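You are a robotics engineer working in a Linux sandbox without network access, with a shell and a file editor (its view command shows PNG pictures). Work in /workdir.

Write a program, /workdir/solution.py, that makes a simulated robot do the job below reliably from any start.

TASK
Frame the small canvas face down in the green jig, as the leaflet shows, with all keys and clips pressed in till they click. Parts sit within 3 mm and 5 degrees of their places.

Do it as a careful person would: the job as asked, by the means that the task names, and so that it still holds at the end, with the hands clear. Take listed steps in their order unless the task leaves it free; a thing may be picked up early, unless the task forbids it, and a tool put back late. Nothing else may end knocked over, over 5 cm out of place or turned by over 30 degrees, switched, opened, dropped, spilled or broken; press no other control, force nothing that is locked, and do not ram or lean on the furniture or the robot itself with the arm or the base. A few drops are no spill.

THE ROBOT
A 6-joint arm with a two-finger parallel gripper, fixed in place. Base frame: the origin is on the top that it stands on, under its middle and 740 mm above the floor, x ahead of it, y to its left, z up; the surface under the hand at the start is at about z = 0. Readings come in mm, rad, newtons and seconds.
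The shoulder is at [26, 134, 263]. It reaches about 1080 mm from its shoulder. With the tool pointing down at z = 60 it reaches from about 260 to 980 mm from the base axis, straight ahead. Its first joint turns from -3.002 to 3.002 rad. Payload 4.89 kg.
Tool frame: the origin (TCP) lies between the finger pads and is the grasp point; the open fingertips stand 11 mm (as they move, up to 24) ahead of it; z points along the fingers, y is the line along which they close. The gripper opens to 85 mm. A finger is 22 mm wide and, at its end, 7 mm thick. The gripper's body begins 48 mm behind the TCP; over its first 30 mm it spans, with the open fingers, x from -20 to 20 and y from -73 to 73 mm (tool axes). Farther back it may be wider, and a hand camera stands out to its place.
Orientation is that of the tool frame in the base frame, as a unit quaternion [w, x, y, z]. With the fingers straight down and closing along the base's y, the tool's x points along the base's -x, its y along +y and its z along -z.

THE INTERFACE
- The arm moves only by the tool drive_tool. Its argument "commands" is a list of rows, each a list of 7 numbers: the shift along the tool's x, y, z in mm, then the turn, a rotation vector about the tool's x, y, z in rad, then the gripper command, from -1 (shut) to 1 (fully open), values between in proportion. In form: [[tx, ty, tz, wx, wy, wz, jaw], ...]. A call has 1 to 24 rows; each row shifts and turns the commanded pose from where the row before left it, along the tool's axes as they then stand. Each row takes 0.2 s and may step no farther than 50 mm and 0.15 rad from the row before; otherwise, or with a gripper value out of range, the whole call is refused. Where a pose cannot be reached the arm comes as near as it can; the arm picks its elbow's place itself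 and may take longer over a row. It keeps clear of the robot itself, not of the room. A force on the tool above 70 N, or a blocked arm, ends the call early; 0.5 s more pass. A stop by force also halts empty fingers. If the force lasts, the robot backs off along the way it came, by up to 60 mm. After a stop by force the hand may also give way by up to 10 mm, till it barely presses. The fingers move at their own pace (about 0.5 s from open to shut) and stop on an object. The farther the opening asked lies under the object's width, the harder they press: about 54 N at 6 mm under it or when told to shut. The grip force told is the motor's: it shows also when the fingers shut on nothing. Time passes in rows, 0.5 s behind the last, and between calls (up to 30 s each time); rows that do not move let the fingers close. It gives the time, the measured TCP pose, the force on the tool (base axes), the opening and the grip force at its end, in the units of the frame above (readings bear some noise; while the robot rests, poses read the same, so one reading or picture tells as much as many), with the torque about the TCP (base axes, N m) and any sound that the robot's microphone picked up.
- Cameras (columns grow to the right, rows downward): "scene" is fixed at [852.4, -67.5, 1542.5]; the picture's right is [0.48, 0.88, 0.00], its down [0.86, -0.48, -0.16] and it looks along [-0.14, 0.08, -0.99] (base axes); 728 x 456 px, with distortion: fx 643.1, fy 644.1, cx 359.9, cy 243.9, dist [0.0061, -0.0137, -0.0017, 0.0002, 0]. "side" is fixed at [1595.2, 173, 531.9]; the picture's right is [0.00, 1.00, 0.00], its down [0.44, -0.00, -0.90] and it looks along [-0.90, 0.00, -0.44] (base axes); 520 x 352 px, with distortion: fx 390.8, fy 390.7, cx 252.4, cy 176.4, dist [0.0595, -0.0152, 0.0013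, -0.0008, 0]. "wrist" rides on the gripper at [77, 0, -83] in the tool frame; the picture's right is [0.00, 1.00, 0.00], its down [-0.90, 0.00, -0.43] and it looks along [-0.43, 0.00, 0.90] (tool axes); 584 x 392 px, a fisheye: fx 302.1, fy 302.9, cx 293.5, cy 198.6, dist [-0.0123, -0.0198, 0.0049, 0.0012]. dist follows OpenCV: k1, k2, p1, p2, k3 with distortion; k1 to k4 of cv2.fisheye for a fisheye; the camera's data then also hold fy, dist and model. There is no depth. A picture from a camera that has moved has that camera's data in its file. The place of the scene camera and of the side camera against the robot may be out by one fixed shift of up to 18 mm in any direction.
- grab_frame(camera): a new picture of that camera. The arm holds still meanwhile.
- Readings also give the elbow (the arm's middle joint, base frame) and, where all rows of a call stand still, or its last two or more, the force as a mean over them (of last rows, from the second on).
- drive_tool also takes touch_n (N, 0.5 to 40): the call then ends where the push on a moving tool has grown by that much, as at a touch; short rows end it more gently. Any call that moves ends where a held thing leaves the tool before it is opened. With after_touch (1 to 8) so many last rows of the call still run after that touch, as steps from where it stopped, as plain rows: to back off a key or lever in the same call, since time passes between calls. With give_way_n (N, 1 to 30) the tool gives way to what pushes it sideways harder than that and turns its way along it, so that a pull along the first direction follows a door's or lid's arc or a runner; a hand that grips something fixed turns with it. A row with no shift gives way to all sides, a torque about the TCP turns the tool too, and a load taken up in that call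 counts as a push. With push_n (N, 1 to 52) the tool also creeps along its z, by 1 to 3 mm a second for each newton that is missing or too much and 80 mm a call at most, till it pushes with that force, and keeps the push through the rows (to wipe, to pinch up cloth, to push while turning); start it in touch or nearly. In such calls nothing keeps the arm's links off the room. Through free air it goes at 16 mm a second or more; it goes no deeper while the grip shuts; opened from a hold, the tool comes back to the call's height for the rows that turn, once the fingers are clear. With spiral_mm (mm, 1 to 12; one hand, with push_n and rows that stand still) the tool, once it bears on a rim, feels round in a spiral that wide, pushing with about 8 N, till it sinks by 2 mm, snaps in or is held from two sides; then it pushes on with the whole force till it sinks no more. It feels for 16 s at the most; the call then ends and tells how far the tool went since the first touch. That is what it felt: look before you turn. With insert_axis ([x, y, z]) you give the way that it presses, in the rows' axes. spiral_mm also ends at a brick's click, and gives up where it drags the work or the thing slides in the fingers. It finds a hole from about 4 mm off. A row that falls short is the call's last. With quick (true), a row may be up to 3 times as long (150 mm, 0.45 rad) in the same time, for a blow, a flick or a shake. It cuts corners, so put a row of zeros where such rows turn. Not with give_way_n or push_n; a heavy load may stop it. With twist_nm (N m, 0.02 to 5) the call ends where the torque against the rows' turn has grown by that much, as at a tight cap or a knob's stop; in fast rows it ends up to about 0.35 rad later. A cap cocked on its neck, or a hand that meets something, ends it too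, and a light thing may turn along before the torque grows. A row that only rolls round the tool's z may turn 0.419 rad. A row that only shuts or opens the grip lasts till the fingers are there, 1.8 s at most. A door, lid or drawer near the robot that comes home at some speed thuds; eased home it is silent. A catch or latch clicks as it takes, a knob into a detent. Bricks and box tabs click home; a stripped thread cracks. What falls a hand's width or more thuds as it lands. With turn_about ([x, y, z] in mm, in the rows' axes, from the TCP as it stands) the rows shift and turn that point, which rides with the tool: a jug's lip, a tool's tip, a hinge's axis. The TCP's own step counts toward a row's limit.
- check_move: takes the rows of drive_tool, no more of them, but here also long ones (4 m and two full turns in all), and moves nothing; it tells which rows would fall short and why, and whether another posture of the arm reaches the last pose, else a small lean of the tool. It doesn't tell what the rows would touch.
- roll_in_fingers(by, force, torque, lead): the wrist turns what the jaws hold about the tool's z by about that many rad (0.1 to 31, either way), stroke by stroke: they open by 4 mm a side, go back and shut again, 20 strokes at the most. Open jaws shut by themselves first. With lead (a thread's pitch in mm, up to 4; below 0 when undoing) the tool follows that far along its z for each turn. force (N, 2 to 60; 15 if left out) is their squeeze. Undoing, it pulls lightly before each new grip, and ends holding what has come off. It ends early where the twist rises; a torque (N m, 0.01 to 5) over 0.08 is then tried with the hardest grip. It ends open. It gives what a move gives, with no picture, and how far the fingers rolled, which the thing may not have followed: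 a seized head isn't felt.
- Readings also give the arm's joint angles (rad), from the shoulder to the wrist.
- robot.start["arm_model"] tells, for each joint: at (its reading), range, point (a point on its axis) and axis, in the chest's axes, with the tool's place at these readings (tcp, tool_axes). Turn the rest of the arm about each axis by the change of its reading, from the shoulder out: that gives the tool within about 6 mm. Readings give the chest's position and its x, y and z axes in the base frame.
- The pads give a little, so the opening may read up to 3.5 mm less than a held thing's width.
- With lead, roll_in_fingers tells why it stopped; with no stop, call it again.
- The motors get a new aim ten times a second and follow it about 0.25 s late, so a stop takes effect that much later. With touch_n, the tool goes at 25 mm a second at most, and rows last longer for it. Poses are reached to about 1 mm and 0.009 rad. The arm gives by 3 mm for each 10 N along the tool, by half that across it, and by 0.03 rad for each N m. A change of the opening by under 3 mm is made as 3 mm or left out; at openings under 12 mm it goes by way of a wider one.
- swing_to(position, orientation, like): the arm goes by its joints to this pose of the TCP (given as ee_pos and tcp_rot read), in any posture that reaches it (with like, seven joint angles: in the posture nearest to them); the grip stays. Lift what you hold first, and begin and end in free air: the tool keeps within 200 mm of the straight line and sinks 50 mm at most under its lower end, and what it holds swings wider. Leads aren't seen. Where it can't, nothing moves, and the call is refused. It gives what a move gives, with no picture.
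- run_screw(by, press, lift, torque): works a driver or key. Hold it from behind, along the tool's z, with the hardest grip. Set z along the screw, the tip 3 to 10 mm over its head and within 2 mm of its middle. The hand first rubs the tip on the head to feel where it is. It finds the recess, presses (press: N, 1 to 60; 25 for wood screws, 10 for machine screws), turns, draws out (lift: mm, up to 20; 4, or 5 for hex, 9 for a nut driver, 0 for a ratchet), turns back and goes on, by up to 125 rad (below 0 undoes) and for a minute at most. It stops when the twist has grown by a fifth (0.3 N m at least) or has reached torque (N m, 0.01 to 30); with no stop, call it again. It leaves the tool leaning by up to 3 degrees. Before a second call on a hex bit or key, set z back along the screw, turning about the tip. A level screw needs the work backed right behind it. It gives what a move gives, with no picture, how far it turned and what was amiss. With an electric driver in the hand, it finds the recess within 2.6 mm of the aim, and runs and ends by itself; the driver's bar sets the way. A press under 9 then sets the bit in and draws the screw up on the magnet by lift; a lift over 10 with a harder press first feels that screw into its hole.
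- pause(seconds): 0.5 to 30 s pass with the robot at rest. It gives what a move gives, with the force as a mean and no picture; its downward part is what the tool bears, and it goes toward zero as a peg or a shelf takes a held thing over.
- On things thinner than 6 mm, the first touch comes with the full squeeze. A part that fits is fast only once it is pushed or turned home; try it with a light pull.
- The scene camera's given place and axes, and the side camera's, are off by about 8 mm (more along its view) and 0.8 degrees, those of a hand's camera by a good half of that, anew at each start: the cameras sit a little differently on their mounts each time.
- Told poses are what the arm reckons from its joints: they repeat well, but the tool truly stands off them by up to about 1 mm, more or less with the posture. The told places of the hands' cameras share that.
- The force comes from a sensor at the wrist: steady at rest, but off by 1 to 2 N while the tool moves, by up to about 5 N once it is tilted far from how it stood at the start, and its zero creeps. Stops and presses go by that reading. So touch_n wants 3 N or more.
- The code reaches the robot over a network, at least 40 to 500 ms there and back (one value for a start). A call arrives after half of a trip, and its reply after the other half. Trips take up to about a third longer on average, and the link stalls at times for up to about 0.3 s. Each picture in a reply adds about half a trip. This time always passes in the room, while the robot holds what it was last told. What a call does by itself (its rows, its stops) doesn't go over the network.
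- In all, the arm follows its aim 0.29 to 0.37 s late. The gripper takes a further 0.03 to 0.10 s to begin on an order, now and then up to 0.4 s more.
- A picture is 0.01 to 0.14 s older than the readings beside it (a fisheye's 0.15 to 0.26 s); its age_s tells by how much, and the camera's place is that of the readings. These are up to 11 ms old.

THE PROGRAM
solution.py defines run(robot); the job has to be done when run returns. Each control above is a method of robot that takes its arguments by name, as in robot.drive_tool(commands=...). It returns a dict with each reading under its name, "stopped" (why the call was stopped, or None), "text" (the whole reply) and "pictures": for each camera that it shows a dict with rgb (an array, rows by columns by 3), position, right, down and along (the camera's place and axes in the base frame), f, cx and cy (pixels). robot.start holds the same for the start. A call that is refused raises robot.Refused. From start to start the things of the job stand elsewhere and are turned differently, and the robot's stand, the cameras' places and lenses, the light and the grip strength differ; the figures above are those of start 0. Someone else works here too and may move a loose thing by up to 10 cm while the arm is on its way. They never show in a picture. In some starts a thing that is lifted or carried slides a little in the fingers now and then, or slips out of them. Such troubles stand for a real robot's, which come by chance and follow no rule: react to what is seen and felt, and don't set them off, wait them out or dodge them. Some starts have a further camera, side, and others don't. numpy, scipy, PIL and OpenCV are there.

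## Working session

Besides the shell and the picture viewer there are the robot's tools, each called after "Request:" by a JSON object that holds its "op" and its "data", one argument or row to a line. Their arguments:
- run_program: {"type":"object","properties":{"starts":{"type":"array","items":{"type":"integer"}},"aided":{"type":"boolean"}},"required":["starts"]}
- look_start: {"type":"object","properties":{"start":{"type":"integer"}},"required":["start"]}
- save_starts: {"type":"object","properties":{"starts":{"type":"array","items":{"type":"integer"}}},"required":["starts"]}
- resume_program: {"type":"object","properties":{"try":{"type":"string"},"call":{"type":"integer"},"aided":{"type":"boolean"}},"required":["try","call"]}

Start 0 reads:
time_s: 0.0
ee_pos: [603.9, 276.7, 353.4]
tcp_rot: [0.001, 0.0, 1.0, 0.0]
wrist_force: [0.0, 0.0, 0.0]
moment: [0.0, 0.0, 0.0]
gripper_width: 85.2
gripper_force: 0.1
joint angles: [0.25, 0.264, 0.0, 1.506, 1.772, 1.571, 0.25]
elbow: [165.8, 34.2, 673.0]
chest position: [0.2, -0.0, 263.1]
chest axes: [[1.0, 0.0, 0.0], [0.0, 1.0, 0.0], [0.0, 0.0, 1.0]]
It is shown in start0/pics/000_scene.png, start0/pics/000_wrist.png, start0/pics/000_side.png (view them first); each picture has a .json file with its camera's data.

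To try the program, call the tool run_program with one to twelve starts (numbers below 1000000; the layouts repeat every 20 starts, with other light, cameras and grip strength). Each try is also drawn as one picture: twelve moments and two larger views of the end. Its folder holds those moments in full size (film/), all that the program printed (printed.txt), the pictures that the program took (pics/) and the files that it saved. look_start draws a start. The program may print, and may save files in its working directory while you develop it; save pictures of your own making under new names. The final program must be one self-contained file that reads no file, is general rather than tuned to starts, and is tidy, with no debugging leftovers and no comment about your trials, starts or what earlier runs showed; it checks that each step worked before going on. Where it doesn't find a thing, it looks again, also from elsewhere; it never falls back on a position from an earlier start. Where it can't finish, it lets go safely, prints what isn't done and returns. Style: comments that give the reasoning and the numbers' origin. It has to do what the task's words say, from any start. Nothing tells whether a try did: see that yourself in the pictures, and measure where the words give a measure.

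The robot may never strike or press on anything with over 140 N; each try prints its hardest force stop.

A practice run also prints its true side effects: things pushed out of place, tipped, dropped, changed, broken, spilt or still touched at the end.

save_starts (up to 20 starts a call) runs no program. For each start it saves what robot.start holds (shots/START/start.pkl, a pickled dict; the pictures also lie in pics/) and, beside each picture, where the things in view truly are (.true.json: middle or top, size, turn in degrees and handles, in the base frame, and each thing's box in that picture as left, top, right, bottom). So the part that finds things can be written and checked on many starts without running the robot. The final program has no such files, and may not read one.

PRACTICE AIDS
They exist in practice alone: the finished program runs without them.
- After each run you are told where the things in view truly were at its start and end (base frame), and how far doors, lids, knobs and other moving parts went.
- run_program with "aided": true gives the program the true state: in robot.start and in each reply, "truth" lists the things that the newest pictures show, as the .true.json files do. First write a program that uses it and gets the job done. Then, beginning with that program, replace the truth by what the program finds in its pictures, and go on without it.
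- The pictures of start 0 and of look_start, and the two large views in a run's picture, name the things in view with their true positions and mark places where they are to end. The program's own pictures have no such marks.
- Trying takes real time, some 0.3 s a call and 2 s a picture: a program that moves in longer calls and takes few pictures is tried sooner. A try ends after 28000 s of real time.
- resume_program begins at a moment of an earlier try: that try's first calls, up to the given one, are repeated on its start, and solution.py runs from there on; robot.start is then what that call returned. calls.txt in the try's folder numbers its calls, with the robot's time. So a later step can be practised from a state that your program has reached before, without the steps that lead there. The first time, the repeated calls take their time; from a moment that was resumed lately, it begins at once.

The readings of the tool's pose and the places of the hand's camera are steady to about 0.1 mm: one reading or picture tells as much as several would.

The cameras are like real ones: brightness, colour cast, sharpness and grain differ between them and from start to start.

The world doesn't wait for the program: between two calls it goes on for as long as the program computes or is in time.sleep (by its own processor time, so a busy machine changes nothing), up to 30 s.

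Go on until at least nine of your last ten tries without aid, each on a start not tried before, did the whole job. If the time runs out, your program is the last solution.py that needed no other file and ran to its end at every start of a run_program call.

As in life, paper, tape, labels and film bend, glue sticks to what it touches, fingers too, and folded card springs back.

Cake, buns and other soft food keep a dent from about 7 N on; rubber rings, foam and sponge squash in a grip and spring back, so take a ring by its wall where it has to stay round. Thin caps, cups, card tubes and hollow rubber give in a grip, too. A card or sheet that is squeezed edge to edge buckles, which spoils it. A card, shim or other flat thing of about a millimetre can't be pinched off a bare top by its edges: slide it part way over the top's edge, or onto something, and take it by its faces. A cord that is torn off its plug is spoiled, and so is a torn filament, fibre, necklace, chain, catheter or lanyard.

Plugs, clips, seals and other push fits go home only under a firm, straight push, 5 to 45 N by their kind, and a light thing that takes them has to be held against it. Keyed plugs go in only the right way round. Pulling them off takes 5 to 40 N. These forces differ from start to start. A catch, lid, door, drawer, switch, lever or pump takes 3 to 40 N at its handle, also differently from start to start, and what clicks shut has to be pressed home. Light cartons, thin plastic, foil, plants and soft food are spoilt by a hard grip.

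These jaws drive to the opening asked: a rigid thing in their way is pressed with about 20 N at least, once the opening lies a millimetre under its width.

```bash
cd /workdir && ls -laR . | head -50 && cat start0/pics/*.json; nproc; python3 -c "import cv2, numpy, scipy; print(cv2.__version__, numpy.__version__, scipy.__version__)"
```

```text
.:
total 16
drwxr-xr-x  4 agent agent 4096 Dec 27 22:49 .
drwxr-xr-x 22 root  root  4096 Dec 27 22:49 ..
drwxr-xr-x  2 agent agent 4096 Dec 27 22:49 pics
drwxr-xr-x  3 agent agent 4096 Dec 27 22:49 start0

./pics:
total 8
drwxr-xr-x 2 agent agent 4096 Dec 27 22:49 .
drwxr-xr-x 4 agent agent 4096 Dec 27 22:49 ..

./start0:
total 12
drwxr-xr-x 3 agent agent 4096 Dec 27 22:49 .
drwxr-xr-x 4 agent agent 4096 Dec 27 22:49 ..
drwxr-xr-x 2 agent agent 4096 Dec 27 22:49 pics

./start0/pics:
total 1088
drwxr-xr-x 2 agent agent   4096 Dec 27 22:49 .
drwxr-xr-x 3 agent agent   4096 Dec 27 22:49 ..
-rw-r--r-- 1 agent agent    274 Jan  1  1970 000_scene.json
-rw-r--r-- 1 agent agent 397144 Jan  1  1970 000_scene.png
-rw-r--r-- 1 agent agent    271 Jan  1  1970 000_side.json
-rw-r--r-- 1 agent agent 319406 Jan  1  1970 000_side.png
-rw-r--r-- 1 agent agent    268 Jan  1  1970 000_wrist.json
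-rw-r--r-- 1 agent agent 376454 Jan  1  1970 000_wrist.png
{"position": [852.4, -67.5, 1542.5], "right": [0.4834, 0.8754, 0.0], "down": [0.8647, -0.4774, -0.1559], "along": [-0.1364, 0.0753, -0.9878], "f": 643.1, "cx": 359.9, "cy": 243.9, "fy": 644.1, "dist": [0.0061, -0.0137, -0.0017, 0.0002, 0], "model": "radial", "age_s": 0.041}{"position": [1595.2, 173.0, 531.9], "right": [0.0033, 1.0, 0.0], "down": [0.4375, -0.0014, -0.8992], "along": [-0.8992, 0.0029, -0.4375], "f": 390.8, "cx": 252.4, "cy": 176.4, "fy": 390.7, "dist": [0.0595, -0.0152, 0.0013, -0.0008, 0], "model": "radial", "age_s": 0.031}{"position": [526.7, 276.9, 436.4], "right": [-0.0013, 1.0, -0.0002], "down": [0.9023, 0.0013, 0.431], "along": [0.431, 0.0003, -0.9023], "f": 302.1, "cx": 293.5, "cy": 198.6, "fy": 302.9, "dist": [-0.0123, -0.0198, 0.0049, 0.0012], "model": "fisheye", "age_s": 0.192}2
4.12.0 2.3.5 1.16.1
```

View /workdir/start0/pics/000_scene.png

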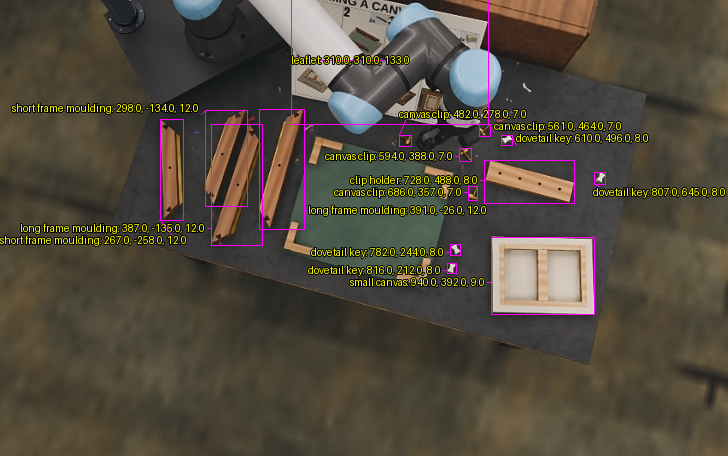

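View /workdir/start0/pics/000_wrist.png

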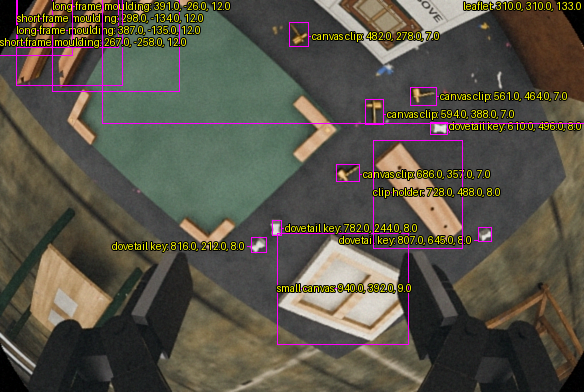

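View /workdir/start0/pics/000_side.png

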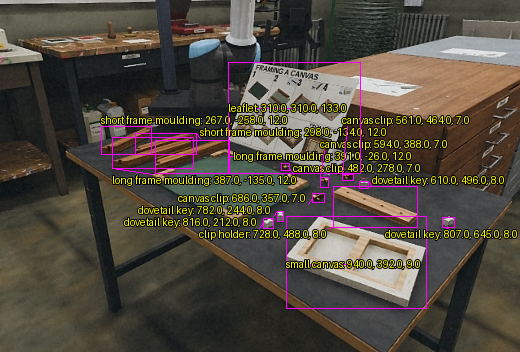

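Request:
{"op": "save_starts", "data": {
  "starts": [0,1,2,3,4,5,6,7,8,9,10,11,12,13,14,15,16,17,18,19]
}}

```text
shots/0: start.pkl, pics/000_scene.true.json, pics/000_wrist.true.json, pics/000_side.true.json
shots/1: start.pkl, pics/000_scene.true.json, pics/000_wrist.true.json, pics/000_side.true.json
shots/2: start.pkl, pics/000_scene.true.json, pics/000_wrist.true.json, pics/000_side.true.json
shots/3: start.pkl, pics/000_scene.true.json, pics/000_wrist.true.json, pics/000_side.true.json
shots/4: start.pkl, pics/000_scene.true.json, pics/000_wrist.true.json, pics/000_side.true.json
shots/5: start.pkl, pics/000_scene.true.json, pics/000_wrist.true.json, pics/000_side.true.json
shots/6: start.pkl, pics/000_scene.true.json, pics/000_wrist.true.json, pics/000_side.true.json
shots/7: start.pkl, pics/000_scene.true.json, pics/000_wrist.true.json, pics/000_side.true.json
shots/8: start.pkl, pics/000_scene.true.json, pics/000_wrist.true.json, pics/000_side.true.json
shots/9: start.pkl, pics/000_scene.true.json, pics/000_wrist.true.json, pics/000_side.true.json
shots/10: start.pkl, pics/000_scene.true.json, pics/000_wrist.true.json, pics/000_side.true.json
start 11: the simulator could not run this start; take another
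shots/12: start.pkl, pics/000_scene.true.json, pics/000_wrist.true.json, pics/000_side.true.json
shots/13: start.pkl, pics/000_scene.true.json, pics/000_wrist.true.json, pics/000_side.true.json
shots/14: start.pkl, pics/000_scene.true.json, pics/000_wrist.true.json, pics/000_side.true.json
shots/15: start.pkl, pics/000_scene.true.json, pics/000_wrist.true.json, pics/000_side.true.json
shots/16: start.pkl, pics/000_scene.true.json, pics/000_wrist.true.json, pics/000_side.true.json
shots/17: start.pkl, pics/000_scene.true.json, pics/000_wrist.true.json, pics/000_side.true.json
shots/18: start.pkl, pics/000_scene.true.json, pics/000_wrist.true.json, pics/000_side.true.json
shots/19: start.pkl, pics/000_scene.true.json, pics/000_wrist.true.json, pics/000_side.true.json
```

Request:
{"op": "look_start", "data": {
  "start": 1
}}

```text
time_s: 0.0
ee_pos: [477.1, 98.1, 296.6]
tcp_rot: [-0.001, 0.0, 1.0, 0.0]
wrist_force: [0.0, 0.0, 0.0]
moment: [0.0, 0.0, 0.0]
gripper_width: 85.2
gripper_force: 0.1
joint angles: [-0.087, -0.134, 0.0, 2.084, 1.95, 1.573, -0.087]
elbow: [4.0, 12.1, 684.0]
chest position: [0.0, 0.2, 263.1]
chest axes: [[1.0, 0.0002, 0.0], [-0.0002, 1.0, 0.0], [0.0, 0.0, 1.0]]
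pictures: runs/002_start1/pics/000_scene.png, runs/002_start1/pics/000_wrist.png, runs/002_start1/pics/000_side.png
```

```bash
cd /workdir && ls shots/0 shots/0/pics && cat shots/0/pics/000_scene.true.json && python3 -c "
import pickle
d=pickle.load(open('shots/0/start.pkl','rb'))
for k,v in d.items():
    if k=='pictures':
        for c,p in v.items():
            print(c,{a:(b if a!='rgb' else b.shape) for a,b in p.items()})
    else: print(k,v)
"
```

```text
shots/0:
pics
start.pkl

shots/0/pics:
000_scene.json
000_scene.png
000_scene.true.json
000_side.json
000_side.png
000_side.true.json
000_wrist.json
000_wrist.png
000_wrist.true.json
{"time_s": 0.0, "things": [{"name": "long frame moulding", "centre": [391.0, -26.0, 12.0], "size": [310.0, 41.0, 24.0], "yaw": 136.0, "tilt": 0, "foot_top_z": [0.0, 24.0], "box": [259, 109, 304, 229]}, {"name": "short frame moulding", "centre": [298.0, -134.0, 12.0], "size": [250.0, 41.0, 24.0], "yaw": 134.0, "tilt": 0, "foot_top_z": [0.0, 24.0], "box": [205, 110, 247, 206]}, {"name": "long frame moulding", "centre": [387.0, -135.0, 12.0], "size": [310.0, 41.0, 24.0], "yaw": -46.0, "tilt": 0, "foot_top_z": [0.0, 24.0], "box": [211, 124, 262, 245]}, {"name": "short frame moulding", "centre": [267.0, -258.0, 12.0], "size": [250.0, 41.0, 24.0], "yaw": -25.0, "tilt": 0, "foot_top_z": [0.0, 24.0], "box": [160, 119, 183, 220]}, {"name": "small canvas", "centre": [940.0, 392.0, 9.0], "size": [240.0, 180.0, 18.0], "yaw": -121.0, "tilt": 0, "foot_top_z": [0.0, 18.0], "box": [491, 237, 594, 314]}, {"name": "dovetail key", "centre": [782.0, 244.0, 8.0], "size": [24.0, 24.0, 16.0], "yaw": -44.0, "tilt": 0, "foot_top_z": [0.0, 16.0], "box": [450, 244, 460, 255]}, {"name": "canvas clip", "centre": [482.0, 278.0, 7.0], "size": [14.0, 34.0, 22.0],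 "yaw": -42.0, "tilt": 90, "foot_top_z": [0.0, 14.0], "box": [399, 135, 411, 146]}, {"name": "dovetail key", "centre": [807.0, 645.0, 8.0], "size": [24.0, 24.0, 16.0], "yaw": 75.0, "tilt": 0, "foot_top_z": [0.0, 16.0], "box": [594, 172, 605, 184]}, {"name": "canvas clip", "centre": [686.0, 357.0, 7.0], "size": [14.0, 34.0, 22.0], "yaw": -128.0, "tilt": 90, "foot_top_z": [0.0, 14.0], "box": [468, 186, 477, 200]}, {"name": "dovetail key", "centre": [816.0, 212.0, 8.0], "size": [24.0, 24.0, 16.0], "yaw": 86.0, "tilt": 0, "foot_top_z": [0.0, 16.0], "box": [447, 263, 456, 273]}, {"name": "canvas clip", "centre": [594.0, 388.0, 7.0], "size": [14.0, 34.0, 22.0], "yaw": 110.0, "tilt": 90, "foot_top_z": [0.0, 14.0], "box": [459, 148, 471, 161]}, {"name": "dovetail key", "centre": [610.0, 496.0, 8.0], "size": [24.0, 24.0, 16.0], "yaw": 46.0, "tilt": 0, "foot_top_z": [0.0, 16.0], "box": [501, 135, 512, 145]}, {"name": "canvas clip", "centre": [561.0, 464.0, 7.0], "size": [14.0, 34.0, 22.0], "yaw": -150.0, "tilt": 90, "foot_top_z": [0.0, 14.0], "box": [479, 124, 490, 136]}, {"name": "leaflet", "centre": [310.0, 310.0, 133.0], "size": [420.0, 193.0, 265.0], "yaw": 48.0, "tilt": 0, "foot_top_z": [0.0, 265.0], "box": [291, -1, 488, 124]}, {"name": "clip holder", "centre": [728.0, 488.0, 8.0], "size": [210.0, 50.0, 16.0], "yaw": 45.0, "tilt": 0, "foot_top_z": [0.0, 16.0], "box": [484, 160, 574, 203]}]}stopped None
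text time_s: 0.0
ee_pos: [603.9, 276.7, 353.4]
tcp_rot: [0.001, 0.0, 1.0, 0.0]
wrist_force: [0.0, 0.0, 0.0]
moment: [0.0, 0.0, 0.0]
gripper_width: 85.2
gripper_force: 0.1
joint angles: [0.25, 0.264, 0.0, 1.506, 1.772, 1.571, 0.25]
elbow: [165.8, 34.2, 673.0]
chest position: [0.2, -0.0, 263.1]
chest axes: [[1.0, 0.0, 0.0], [0.0, 1.0, 0.0], [0.0, 0.0, 1.0]]
time_s 0.0
ee_pos [603.9, 276.7, 353.4]
tcp_rot [0.001, 0.0, 1.0, 0.0]
wrist_force [0.0, 0.0, 0.0]
moment [0.0, 0.0, 0.0]
gripper_width 85.2
gripper_force 0.1
joint angles [0.25, 0.264, 0.0, 1.506, 1.772, 1.571, 0.25]
elbow [165.8, 34.2, 673.0]
chest position [0.2, -0.0, 263.1]
chest axes [[1.0, 0.0, 0.0], [0.0, 1.0, 0.0], [0.0, 0.0, 1.0]]
scene {'position': array([ 852.4,  -67.5, 1542.5]), 'right': array([0.4834, 0.8754, 0.    ]), 'down': array([ 0.8647, -0.4774, -0.1559]), 'along': array([-0.1364,  0.0753, -0.9878]), 'f': 643.1, 'cx': 359.9, 'cy': 243.9, 'fy': 644.1, 'dist': array([ 0.0061, -0.0137, -0.0017,  0.0002,  0.    ]), 'model': 'radial', 'age_s': 0.041, 'rgb': (456, 728, 3)}
wrist {'position': array([526.7, 276.9, 436.4]), 'right': array([-1.3e-03,  1.0e+00, -2.0e-04]), 'down': array([0.9023, 0.0013, 0.431 ]), 'along': array([ 4.310e-01,  3.000e-04, -9.023e-01]), 'f': 302.1, 'cx': 293.5, 'cy': 198.6, 'fy': 302.9, 'dist': array([-0.0123, -0.0198,  0.0049,  0.0012]), 'model': 'fisheye', 'age_s': 0.192, 'rgb': (392, 584, 3)}
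side {'position': array([1595.2,  173. ,  531.9]), 'right': array([0.0033, 1.    , 0.    ]), 'down': array([ 0.4375, -0.0014, -0.8992]), 'along': array([-0.8992,  0.0029, -0.4375]), 'f': 390.8, 'cx': 252.4, 'cy': 176.4, 'fy': 390.7, 'dist': array([ 0.0595, -0.0152,  0.0013, -0.0008,  0.    ]), 'model': 'radial', 'age_s': 0.031, 'rgb': (352, 520, 3)}
arm_model {'at': [0.24906, 0.26442, 0.0, 1.50622, 1.77151, 1.5708, 0.24888], 'range': [[-2.96706, 2.96706], [-1.65806, 1.95477], [0.0, 0.0], [0.03491, 2.86234], [-1.15192, 4.76475], [-2.96706, 2.96706], [-3.05433, 3.05433]], 'point': [[60.0, 0.0, 0.0], [26.0, 133.7, 0.0], [26.0, 133.7, 0.0], [165.9, 34.2, 410.3], [538.2, 128.9, 332.5], [506.9, 252.0, 332.5], [603.9, 276.7, 232.6]], 'axis': [[0.0, 0.0, 1.0], [-0.2466, 0.9691, 0.0], [0.0, 0.0, 0.0], [-0.2466, 0.9691, 0.0], [0.2466, -0.9691, 0.0], [-0.9691, -0.2466, -0.001], [0.001, 0.0003, -1.0]], 'slides': [False, False, False, False, False, False, False], 'tcp': [604.1, 276.7, 90.5], 'tool_axes': [[-1.0, -0.0002, -0.001], [-0.0002, 1.0, 0.0003], [0.001, 0.0003, -1.0]]}
```

View /workdir/runs/002_start1/pics/000_scene.png

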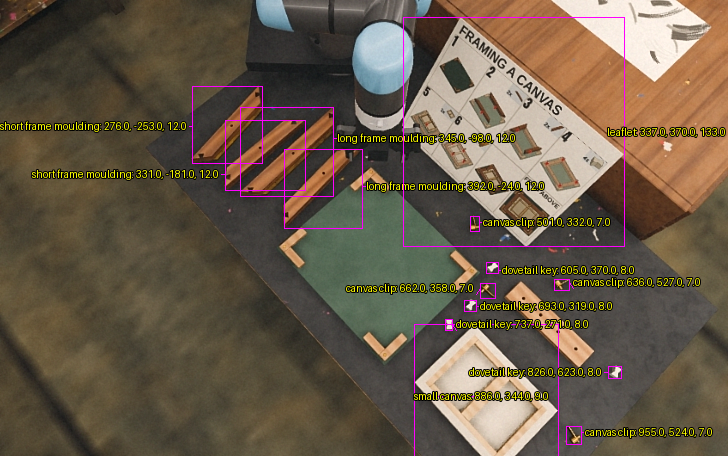

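View /workdir/runs/002_start1/pics/000_wrist.png

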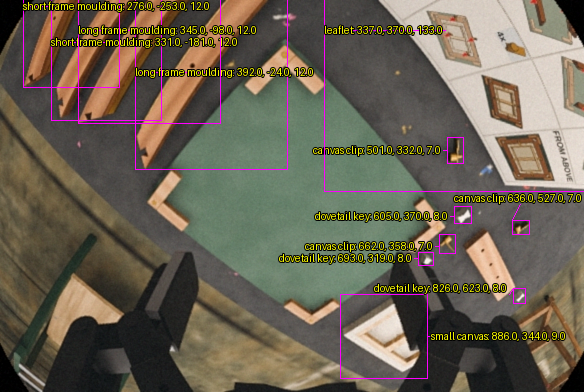

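```bash
cd /workdir && mkdir -p dev view && cat > dev/mont.py <<'E'
import pickle,numpy as np,cv2,sys,os,json
S=[s for s in range(20) if os.path.exists(f'shots/{s}/start.pkl')]
ims=[]
for s in S:
    d=pickle.load(open(f'shots/{s}/start.pkl','rb'))
    im=d['pictures']['scene']['rgb'][:,:,::-1].copy()
    print(s,im.shape,d['pictures']['wrist']['rgb'].shape,d['ee_pos'],d['tcp_rot'],list(d['pictures']),d['pictures']['scene']['position'],d['pictures']['scene']['f'],d['pictures']['wrist']['f'])
    im=cv2.resize(im,(728,456))
    cv2.putText(im,str(s),(5,25),0,1,(0,255,255),2)
    ims.append(im)
while len(ims)%6: ims.append(np.zeros_like(ims[0]))
for k in range(0,len(ims),6):
    m=np.vstack([np.hstack(ims[k+i:k+i+2]) for i in (0,2,4)])
    cv2.imwrite(f'view/scenes{k//6}.jpg',m)
E
python3 dev/mont.py; python3 - <<'E'
import json,glob
for s in range(20):
    try: t=json.load(open(f'/workdir/shots/{s}/pics/000_scene.true.json'))['things']
    except: continue
    print(s,len(t),[ (x['name'][:6]+x['name'][-4:],[int(c) for c in x['centre']],int(x['yaw']),x['tilt']) for x in t if 'clip' in x['name'] or 'small' in x['name'] or 'leaf' in x['name'] or 'large' in x['name']], set(x['name'] for x in t)-{'long frame moulding','short frame moulding','small canvas','dovetail key','canvas clip','leaflet','clip holder'})
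E
```

```text
0 (456, 728, 3) (392, 584, 3) [603.9, 276.7, 353.4] [0.001, 0.0, 1.0, 0.0] ['scene', 'wrist', 'side'] [ 852.4  -67.5 1542.5] 643.1 302.1
1 (456, 728, 3) (392, 584, 3) [477.1, 98.1, 296.6] [-0.001, 0.0, 1.0, 0.0] ['scene', 'wrist', 'side'] [ 902.3   81.7 1152.2] 508.4 302.1
2 (456, 728, 3) (392, 584, 3) [606.3, 267.4, 353.5] [0.001, 0.0, 1.0, 0.0] ['scene', 'wrist', 'side'] [ 888.8 -123.2 1112.3] 562.3 302.1
3 (456, 728, 3) (392, 584, 3) [287.6, 453.5, 294.4] [0.0, 0.0, 1.0, 0.0] ['scene', 'wrist', 'side'] [1483.4  267.4 1188.1] 638.1 302.1
4 (456, 728, 3) (392, 584, 3) [315.1, 389.2, 313.5] [0.0, 0.0, 1.0, 0.0] ['scene', 'wrist', 'side'] [ 999.  -197.1 1474.9] 643.1 302.1
5 (456, 728, 3) (392, 584, 3) [194.1, 421.4, 271.8] [0.001, 0.0, 1.0, 0.0] ['scene', 'wrist', 'side'] [ 282.9  154.1 1203.6] 575.5 302.1
6 (456, 728, 3) (392, 584, 3) [470.6, 358.8, 265.9] [-0.001, 0.001, 1.0, 0.0] ['scene', 'wrist', 'side'] [ 507.4  436.9 1546.2] 643.1 302.1
7 (456, 728, 3) (392, 584, 3) [756.3, 49.3, 155.2] [0.0, 0.0, 1.0, 0.0] ['scene', 'wrist', 'side'] [ 578.8  513.5 1158.9] 605.7 302.1
8 (456, 728, 3) (392, 584, 3) [595.4, 307.9, 353.0] [0.0, 0.0, 1.0, 0.0] ['scene', 'wrist', 'side'] [ 911.5   70.7 1106.4] 432.7 302.1
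9 (456, 728, 3) (392, 584, 3) [326.3, 319.3, 250.3] [0.0, 0.0, 1.0, 0.0] ['scene', 'wrist', 'side'] [ 741.9  693.9 1426.4] 643.1 302.1
10 (456, 728, 3) (392, 584, 3) [216.0, 577.6, 334.0] [0.0, 0.0, 1.0, 0.0] ['scene', 'wrist', 'side'] [ 687.3  -58.6 1206.8] 497.2 302.1
12 (456, 728, 3) (392, 584, 3) [44.6, 489.7, 318.1] [0.0, 0.0, 1.0, 0.0] ['scene', 'wrist', 'side'] [ 570.8  465.5 1184.8] 565.0 302.1
13 (456, 728, 3) (392, 584, 3) [456.1, 117.4, 268.6] [0.0, 0.0, 1.0, 0.0] ['scene', 'wrist', 'side'] [ 867.9  -41.6 1149.8] 515.1 302.1
14 (456, 728, 3) (392, 584, 3) [414.2, 289.3, 245.9] [-0.001, 0.0, 1.0, 0.0] ['scene', 'wrist', 'side'] [ 589.2  472.4 1153.7] 592.5 302.1
15 (456, 728, 3) (392, 584, 3) [610.2, 248.7, 352.7] [0.0, 0.0, 1.0, 0.0] ['scene', 'wrist', 'side'] [ 823.7 -177.1 1512.8] 643.1 302.1
16 (456, 728, 3) (392, 584, 3) [-30.0, 445.1, 293.9] [0.0, 0.001, 1.0, 0.0] ['scene', 'wrist', 'side'] [ 745.3  482.1 1496.2] 643.1 302.1
17 (456, 728, 3) (392, 584, 3) [534.8, -104.7, 329.1] [-0.001, -0.001, 1.0, -0.002] ['scene', 'wrist', 'side'] [1093.1  -26.9 1442.5] 643.1 302.1
18 (456, 728, 3) (392, 584, 3) [315.7, 418.8, 268.8] [0.0, -0.001, 1.0, 0.0] ['scene', 'wrist', 'side'] [ 700.1  -26.1 1192.1] 537.3 302.1
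19 (456, 728, 3) (392, 584, 3) [301.9, 445.4, 316.7] [0.0, 0.0, 1.0, 0.0] ['scene', 'wrist', 'side'] [ 730.4  -73.  1189.6] 566.3 302.1
0 15 [('small nvas', [940, 392, 9], -121, 0), ('canvasclip', [482, 278, 7], -42, 90), ('canvasclip', [686, 357, 7], -128, 90), ('canvasclip', [594, 388, 7], 110, 90), ('canvasclip', [561, 464, 7], -150, 90), ('leafleflet', [310, 310, 133], 48, 0), ('clip hlder', [728, 488, 8], 45, 0)] set()
1 14 [('small nvas', [886, 344, 9], 44, 0), ('canvasclip', [662, 358, 7], 154, 90), ('canvasclip', [955, 524, 7], -43, 90), ('canvasclip', [636, 527, 7], -133, 90), ('canvasclip', [501, 332, 7], -67, 90), ('leafleflet', [337, 370, 133], 45, 0)] set()
2 15 [('small nvas', [864, 338, 9], 139, 0), ('canvasclip', [523, 416, 7], -67, 90), ('canvasclip', [546, 543, 7], 34, 90), ('canvasclip', [772, 594, 7], 73, 90), ('canvasclip', [596, 342, 7], 177, 90), ('clip hlder', [693, 453, 8], 45, 0), ('leafleflet', [279, 229, 133], 54, 0)] set()
3 15 [('small nvas', [865, 347, 9], 44, 0), ('canvasclip', [455, 497, 7], 23, 90), ('canvasclip', [796, 489, 7], -42, 90), ('canvasclip', [612, 654, 7], 99, 90), ('canvasclip', [927, 541, 7], -34, 90), ('leafleflet', [297, 334, 133], 48, 0)] {'proof sheet'}
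4 16 [('small nvas', [917, 339, 9], -145, 0), ('canvasclip', [500, 469, 7], 49, 90), ('canvasclip', [707, 645, 7], -108, 90), ('canvasclip', [811, 193, 7], 69, 90), ('canvasclip', [765, 409, 7], -133, 90), ('leafleflet', [297, 297, 133], 41, 0)] {'proof sheet', 'mounted print'}
5 15 [('small nvas', [917, 346, 9], 39, 0), ('canvasclip', [762, 434, 7], -97, 90), ('canvasclip', [597, 450, 7], 140, 90), ('canvasclip', [566, 529, 7], -126, 90), ('canvasclip', [788, 644, 7], -57, 90), ('leafleflet', [337, 370, 133], 45, 0)] {'proof sheet'}
6 13 [('small nvas', [430, 815, 9], -66, 0), ('canvasclip', [434, 635, 7], -68, 90), ('canvasclip', [237, 875, 7], -157, 90), ('canvasclip', [141, 499, 7], 57, 90), ('canvasclip', [267, 721, 7], -75, 90)] set()
7 13 [('small nvas', [400, 809, 9], 91, 0), ('canvasclip', [149, 414, 7], -80, 90), ('canvasclip', [53, 695, 7], -40, 90), ('canvasclip', [173, 744, 17], 74, 5), ('canvasclip', [292, 618, 7], -93, 90)] set()
8 15 [('small nvas', [949, 349, 9], -134, 0), ('canvasclip', [840, 450, 7], -178, 90), ('canvasclip', [568, 531, 7], 95, 90), ('canvasclip', [699, 353, 7], -19, 90), ('canvasclip', [636, 612, 7], -162, 90), ('leafleflet', [315, 259, 133], 49, 0), ('clip hlder', [728, 488, 8], 45, 0)] set()
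9 14 [('small nvas', [465, 872, 9], -89, 0), ('canvasclip', [176, 461, 7], 30, 90), ('canvasclip', [-17, 777, 7], 113, 90), ('canvasclip', [71, 694, 7], 67, 90), ('canvasclip', [98, 755, 7], -10, 90), ('leafleflet', [8, 430, 133], 97, 0)] set()
10 15 [('small nvas', [870, 380, 9], -132, 0), ('canvasclip', [861, 606, 7], -4, 90), ('canvasclip', [705, 640, 7], -41, 90), ('canvasclip', [675, 396, 7], -92, 90), ('canvasclip', [734, 440, 7], -138, 90), ('leafleflet', [280, 373, 133], 44, 0)] {'proof sheet'}
12 15 [('small nvas', [426, 749, 9], 90, 0), ('canvasclip', [127, 443, 7], 154, 90), ('canvasclip', [58, 892, 7], 76, 90), ('canvasclip', [267, 586, 9], 70, 123), ('canvasclip', [27, 685, 7], 128, 90), ('leafleflet', [-14, 410, 133], 91, 0), ('clip hlder', [170, 760, 8], 90, 0)] set()
13 14 [('small nvas', [867, 304, 9], -42, 0), ('canvasclip', [636, 651, 7], 11, 90), ('canvasclip', [559, 305, 7], -41, 90), ('canvasclip', [613, 479, 7], -46, 90), ('canvasclip', [599, 350, 7], -172, 90), ('leafleflet', [373, 331, 133], 46, 0)] set()
14 13 [('small nvas', [386, 933, 9], -1, 0), ('canvasclip', [267, 789, 7], 78, 90), ('canvasclip', [97, 861, 7], 154, 90), ('canvasclip', [211, 740, 7], -101, 90), ('canvasclip', [139, 555, 7], 61, 90)] set()
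15 15 [('small nvas', [913, 327, 9], 39, 0), ('canvasclip', [569, 348, 7], -99, 90), ('canvasclip', [789, 221, 7], -120, 90), ('canvasclip', [581, 575, 7], -160, 90), ('canvasclip', [502, 301, 7], 24, 90), ('leafleflet', [298, 316, 133], 45, 0), ('clip hlder', [728, 488, 8], 45, 0)] set()
16 15 [('small nvas', [426, 773, 9], 96, 0), ('canvasclip', [128, 622, 7], 47, 90), ('canvasclip', [376, 586, 9], 70, 122), ('canvasclip', [36, 673, 7], -63, 90), ('canvasclip', [258, 737, 7], 13, 90), ('leafleflet', [-14, 406, 133], 90, 0)] {'proof sheet'}
17 13 [('small nvas', [927, 317, 9], 46, 0), ('canvasclip', [847, 468, 7], -16, 90), ('canvasclip', [726, 337, 7], -110, 90), ('canvasclip', [606, 497, 7], -175, 90), ('canvasclip', [718, 617, 7], 172, 90)] set()
18 15 [('small nvas', [840, 291, 9], -124, 0), ('canvasclip', [904, 519, 7], -160, 90), ('canvasclip', [507, 311, 7], -35, 90), ('canvasclip', [947, 466, 7], -106, 90), ('canvasclip', [706, 610, 7], 21, 90), ('leafleflet', [309, 259, 133], 47, 0)] {'proof sheet'}
19 15 [('small nvas', [934, 397, 9], 59, 0), ('canvasclip', [513, 565, 7], 9, 90), ('canvasclip', [713, 379, 7], -111, 90), ('canvasclip', [652, 639, 7], -43, 90), ('canvasclip', [795, 225, 7], 11, 90), ('leafleflet', [301, 406, 133], 45, 0)] {'proof sheet'}
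```

View /workdir/view/scenes0.jpg

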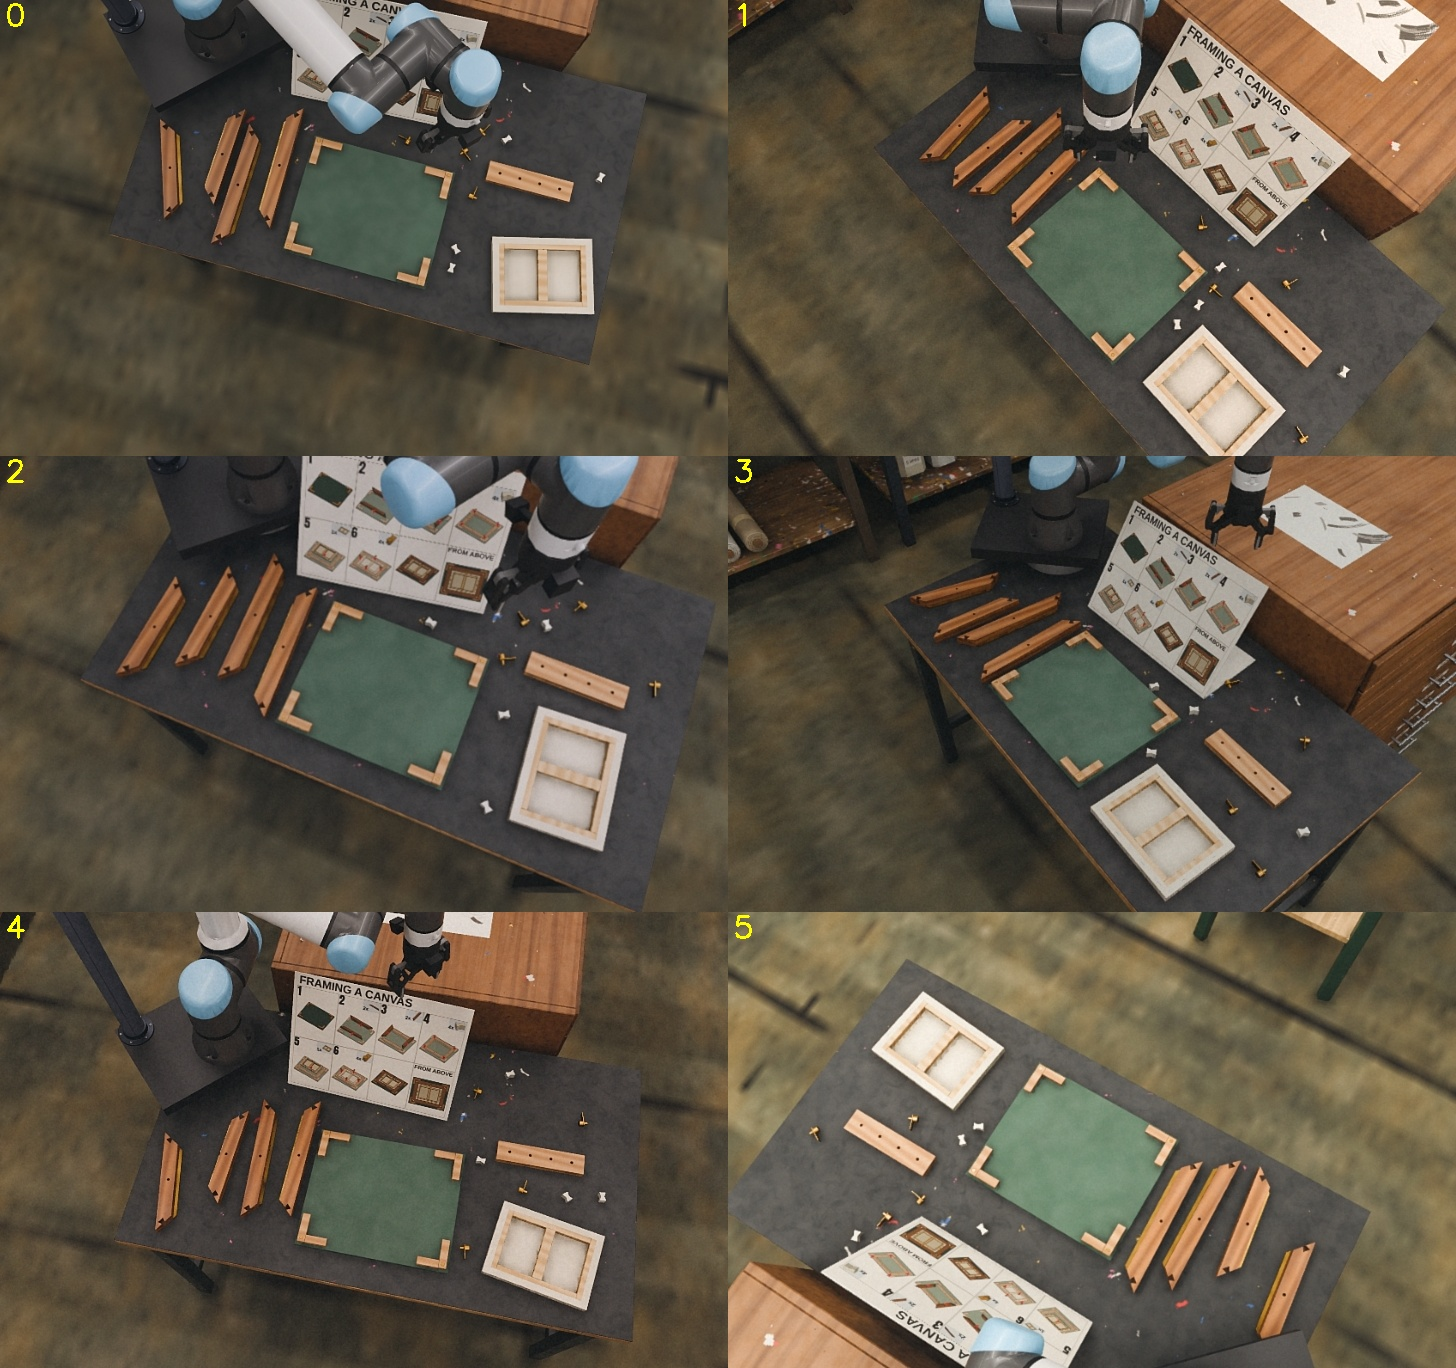

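View /workdir/view/scenes1.jpg

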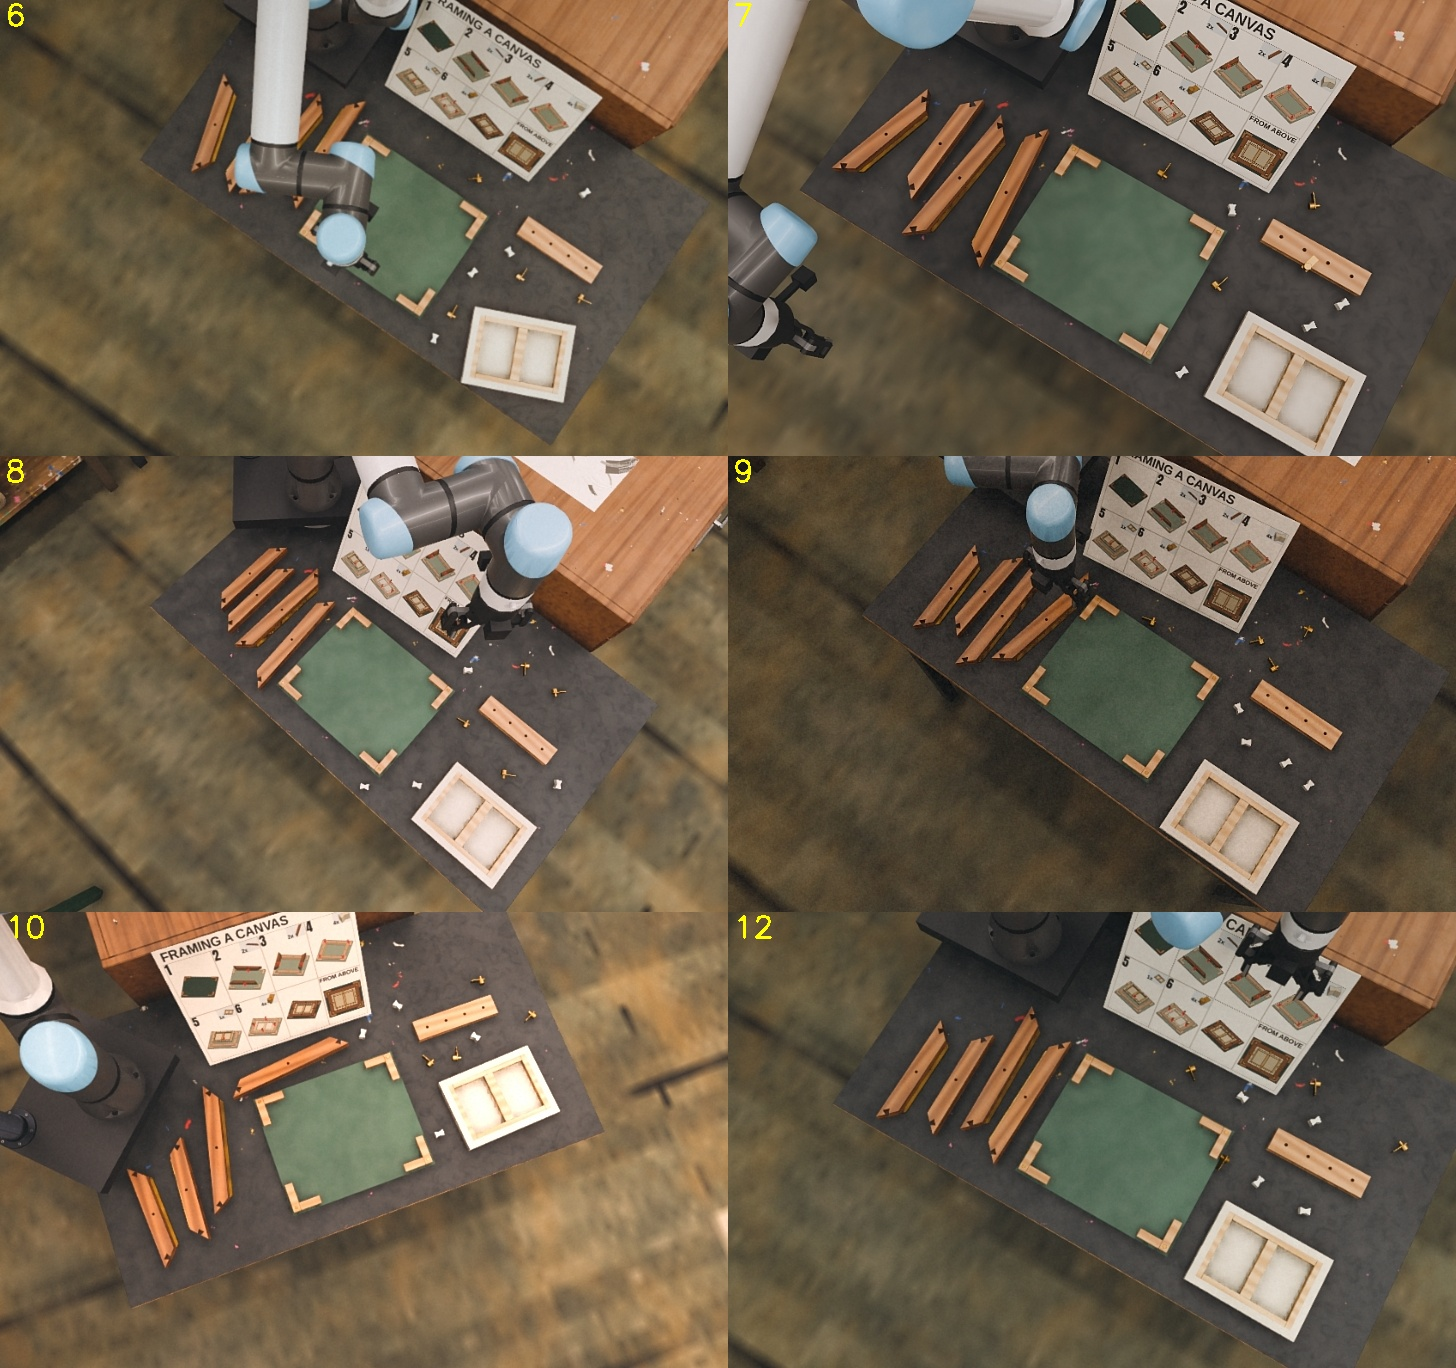

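View /workdir/view/scenes2.jpg

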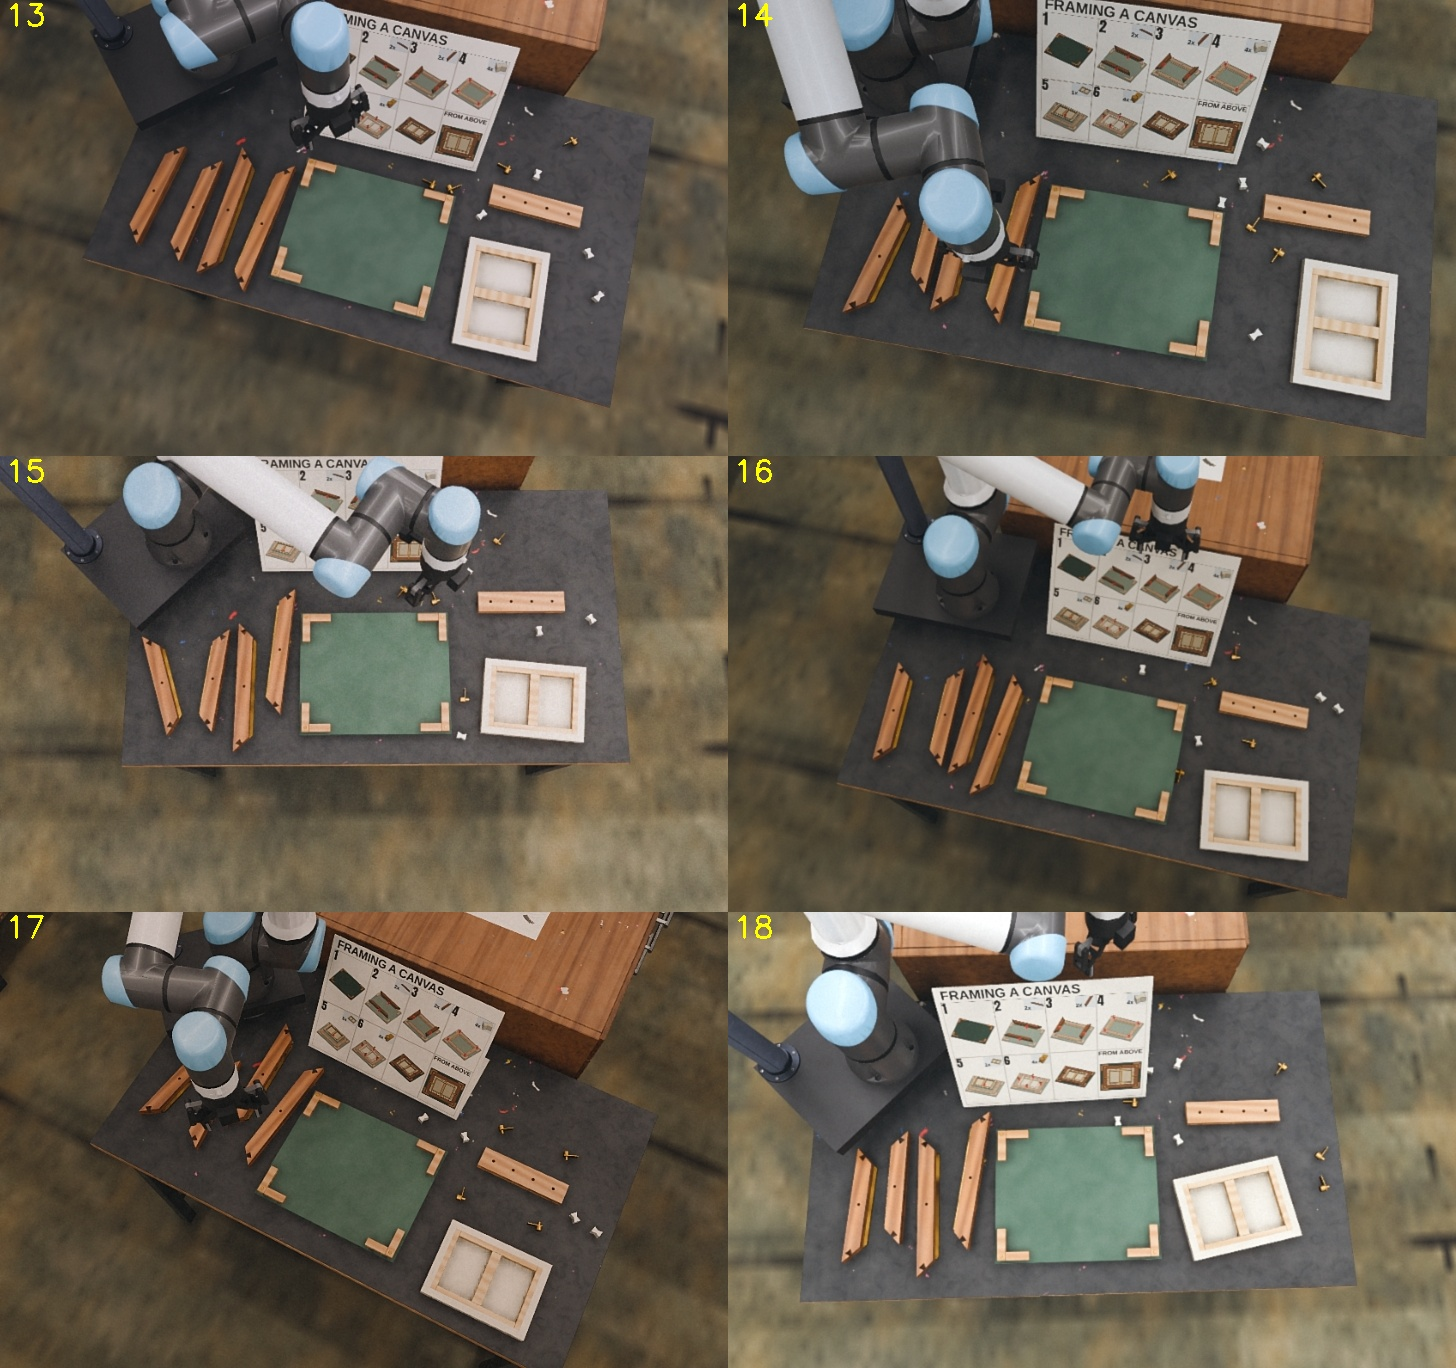

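```bash
cd /workdir && cat > dev/base.py <<'E'
import math, pickle
import numpy as np, cv2
from scipy.spatial.transform import Rotation as Rot

def quat_to_R(q):
    return Rot.from_quat([q[1], q[2], q[3], q[0]]).as_matrix()
def Rz(a):
    c, s = math.cos(a), math.sin(a)
    return np.array([[c, -s, 0], [s, c, 0], [0, 0, 1.0]])
def down(yaw, lean=0.0):
    """yaw: direction in which the camera looks (tool -x); lean tips the fingers that way"""
    R = Rz(yaw) @ np.diag([-1.0, 1, -1])
    return R @ Rot.from_rotvec([0, -lean, 0]).as_matrix()

class Arm:
    def __init__(s, robot):
        s.r = robot; s.take(robot.start); s.jaw = 1.0
    def take(s, o):
        s.o = o; s.p = np.array(o['ee_pos'], float); s.R = quat_to_R(o['tcp_rot']); return o
    def rows(s, p, R, step=45.0, turn=0.14, p0=None, R0=None, jaw=None):
        p0 = s.p if p0 is None else p0; R0 = s.R if R0 is None else R0
        jaw = s.jaw if jaw is None else jaw
        w = Rot.from_matrix(R0.T @ R).as_rotvec()
        n = max(1, math.ceil(np.linalg.norm(p - p0) / step), math.ceil(np.linalg.norm(w) / turn))
        out = []; Rc = R0
        for i in range(n):
            out.append([*map(float, Rc.T @ (p - p0) / n), *map(float, w / n), float(jaw)])
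            Rc = Rc @ Rot.from_rotvec(w / n).as_matrix()
        return out
    def go(s, p, R=None, **kw):
        p = np.array(p, float); R = s.R if R is None else R
        k = {a: kw.pop(a) for a in ('step', 'turn') if a in kw}
        rows = s.rows(p, R, **k)
        for i in range(0, len(rows), 24):
            o = s.take(s.r.drive_tool(commands=rows[i:i + 24], **kw))
            if o['stopped']: print('STOP', o['stopped']); break
        return o
    def grip(s, w):
        s.jaw = float(np.clip(w / 42.5 - 1, -1, 1))
        return s.take(s.r.drive_tool(commands=[[0, 0, 0, 0, 0, 0, s.jaw]]))
E
cat > dev/ex1.py <<'E'
def run(robot):
    a = Arm(robot)
    print(robot.start.keys()); print(robot.start.get('truth'))
    log = []
    def shot(name):
        o = robot.grab_frame(camera='wrist')
        log.append((name, a.p, a.R, o['pictures']['wrist'], o.get('truth')))
        print(name, a.p, a.o['joint angles'], a.o['wrist_force'])
    def cam_at(target, R, dist):
        along = R @ np.array([-0.43, 0, 0.90]); along /= np.linalg.norm(along)
        return np.array(target) - along * dist - R @ np.array([77, 0, -83.0])
    yaw = math.radians(48)
    u = np.array([math.cos(yaw), math.sin(yaw), 0]); n = np.array([u[1], -u[0], 0])
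    c = np.array([310, 310, 133.0])
    R = down(yaw + math.pi / 2, math.radians(25))
    o = a.go([600, 100, 350], down(yaw + math.pi / 2)); print(o['text']); print(o.keys(), o['pictures'].keys())
    o = robot.grab_frame(camera='scene'); print(o['text'], o.keys())
    a.go(cam_at(c, R, 330), R); shot('leaf')
    for v, hs in ((45, (-150, -50, 50, 150)), (-75, (150, 50, -50, -150))):
        for h in hs:
            t = c + u * h + v * (np.array([0, 0, .83]) - n * .56)
            a.go(cam_at(t, R, 185), R); shot('leaf')
    a.go([600, 100, 300], down(0))
    a.go([520, 100, 250], down(0)); shot('jig')
    a.go([391, -26, 150], down(math.radians(46))); shot('mould')
    a.go([391, -26, 60], down(math.radians(-44))); shot('mould')
    a.go([470, -100, 50], down(math.radians(-44))); shot('mould')
    a.go([470, -100, 150], down(math.radians(-44)))
    a.go([782, 244, 150], down(0))
    a.go([782, 244, 45], down(0)); shot('key')
    a.go([686, 357, 45], down(0)); shot('clip')
    a.go([686, 357, 45], down(math.radians(52))); shot('clip')
    a.go([686, 357, 45], down(math.radians(142))); shot('clip')
    a.go([728, 488, 60], down(math.radians(45))); shot('holder')
    a.go([900, 372, 120], down(math.radians(45))); shot('canvas')
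    pickle.dump(log, open('log.pkl', 'wb'))
E
cat dev/base.py dev/ex1.py > solution.py
```

```text
(no output)
```

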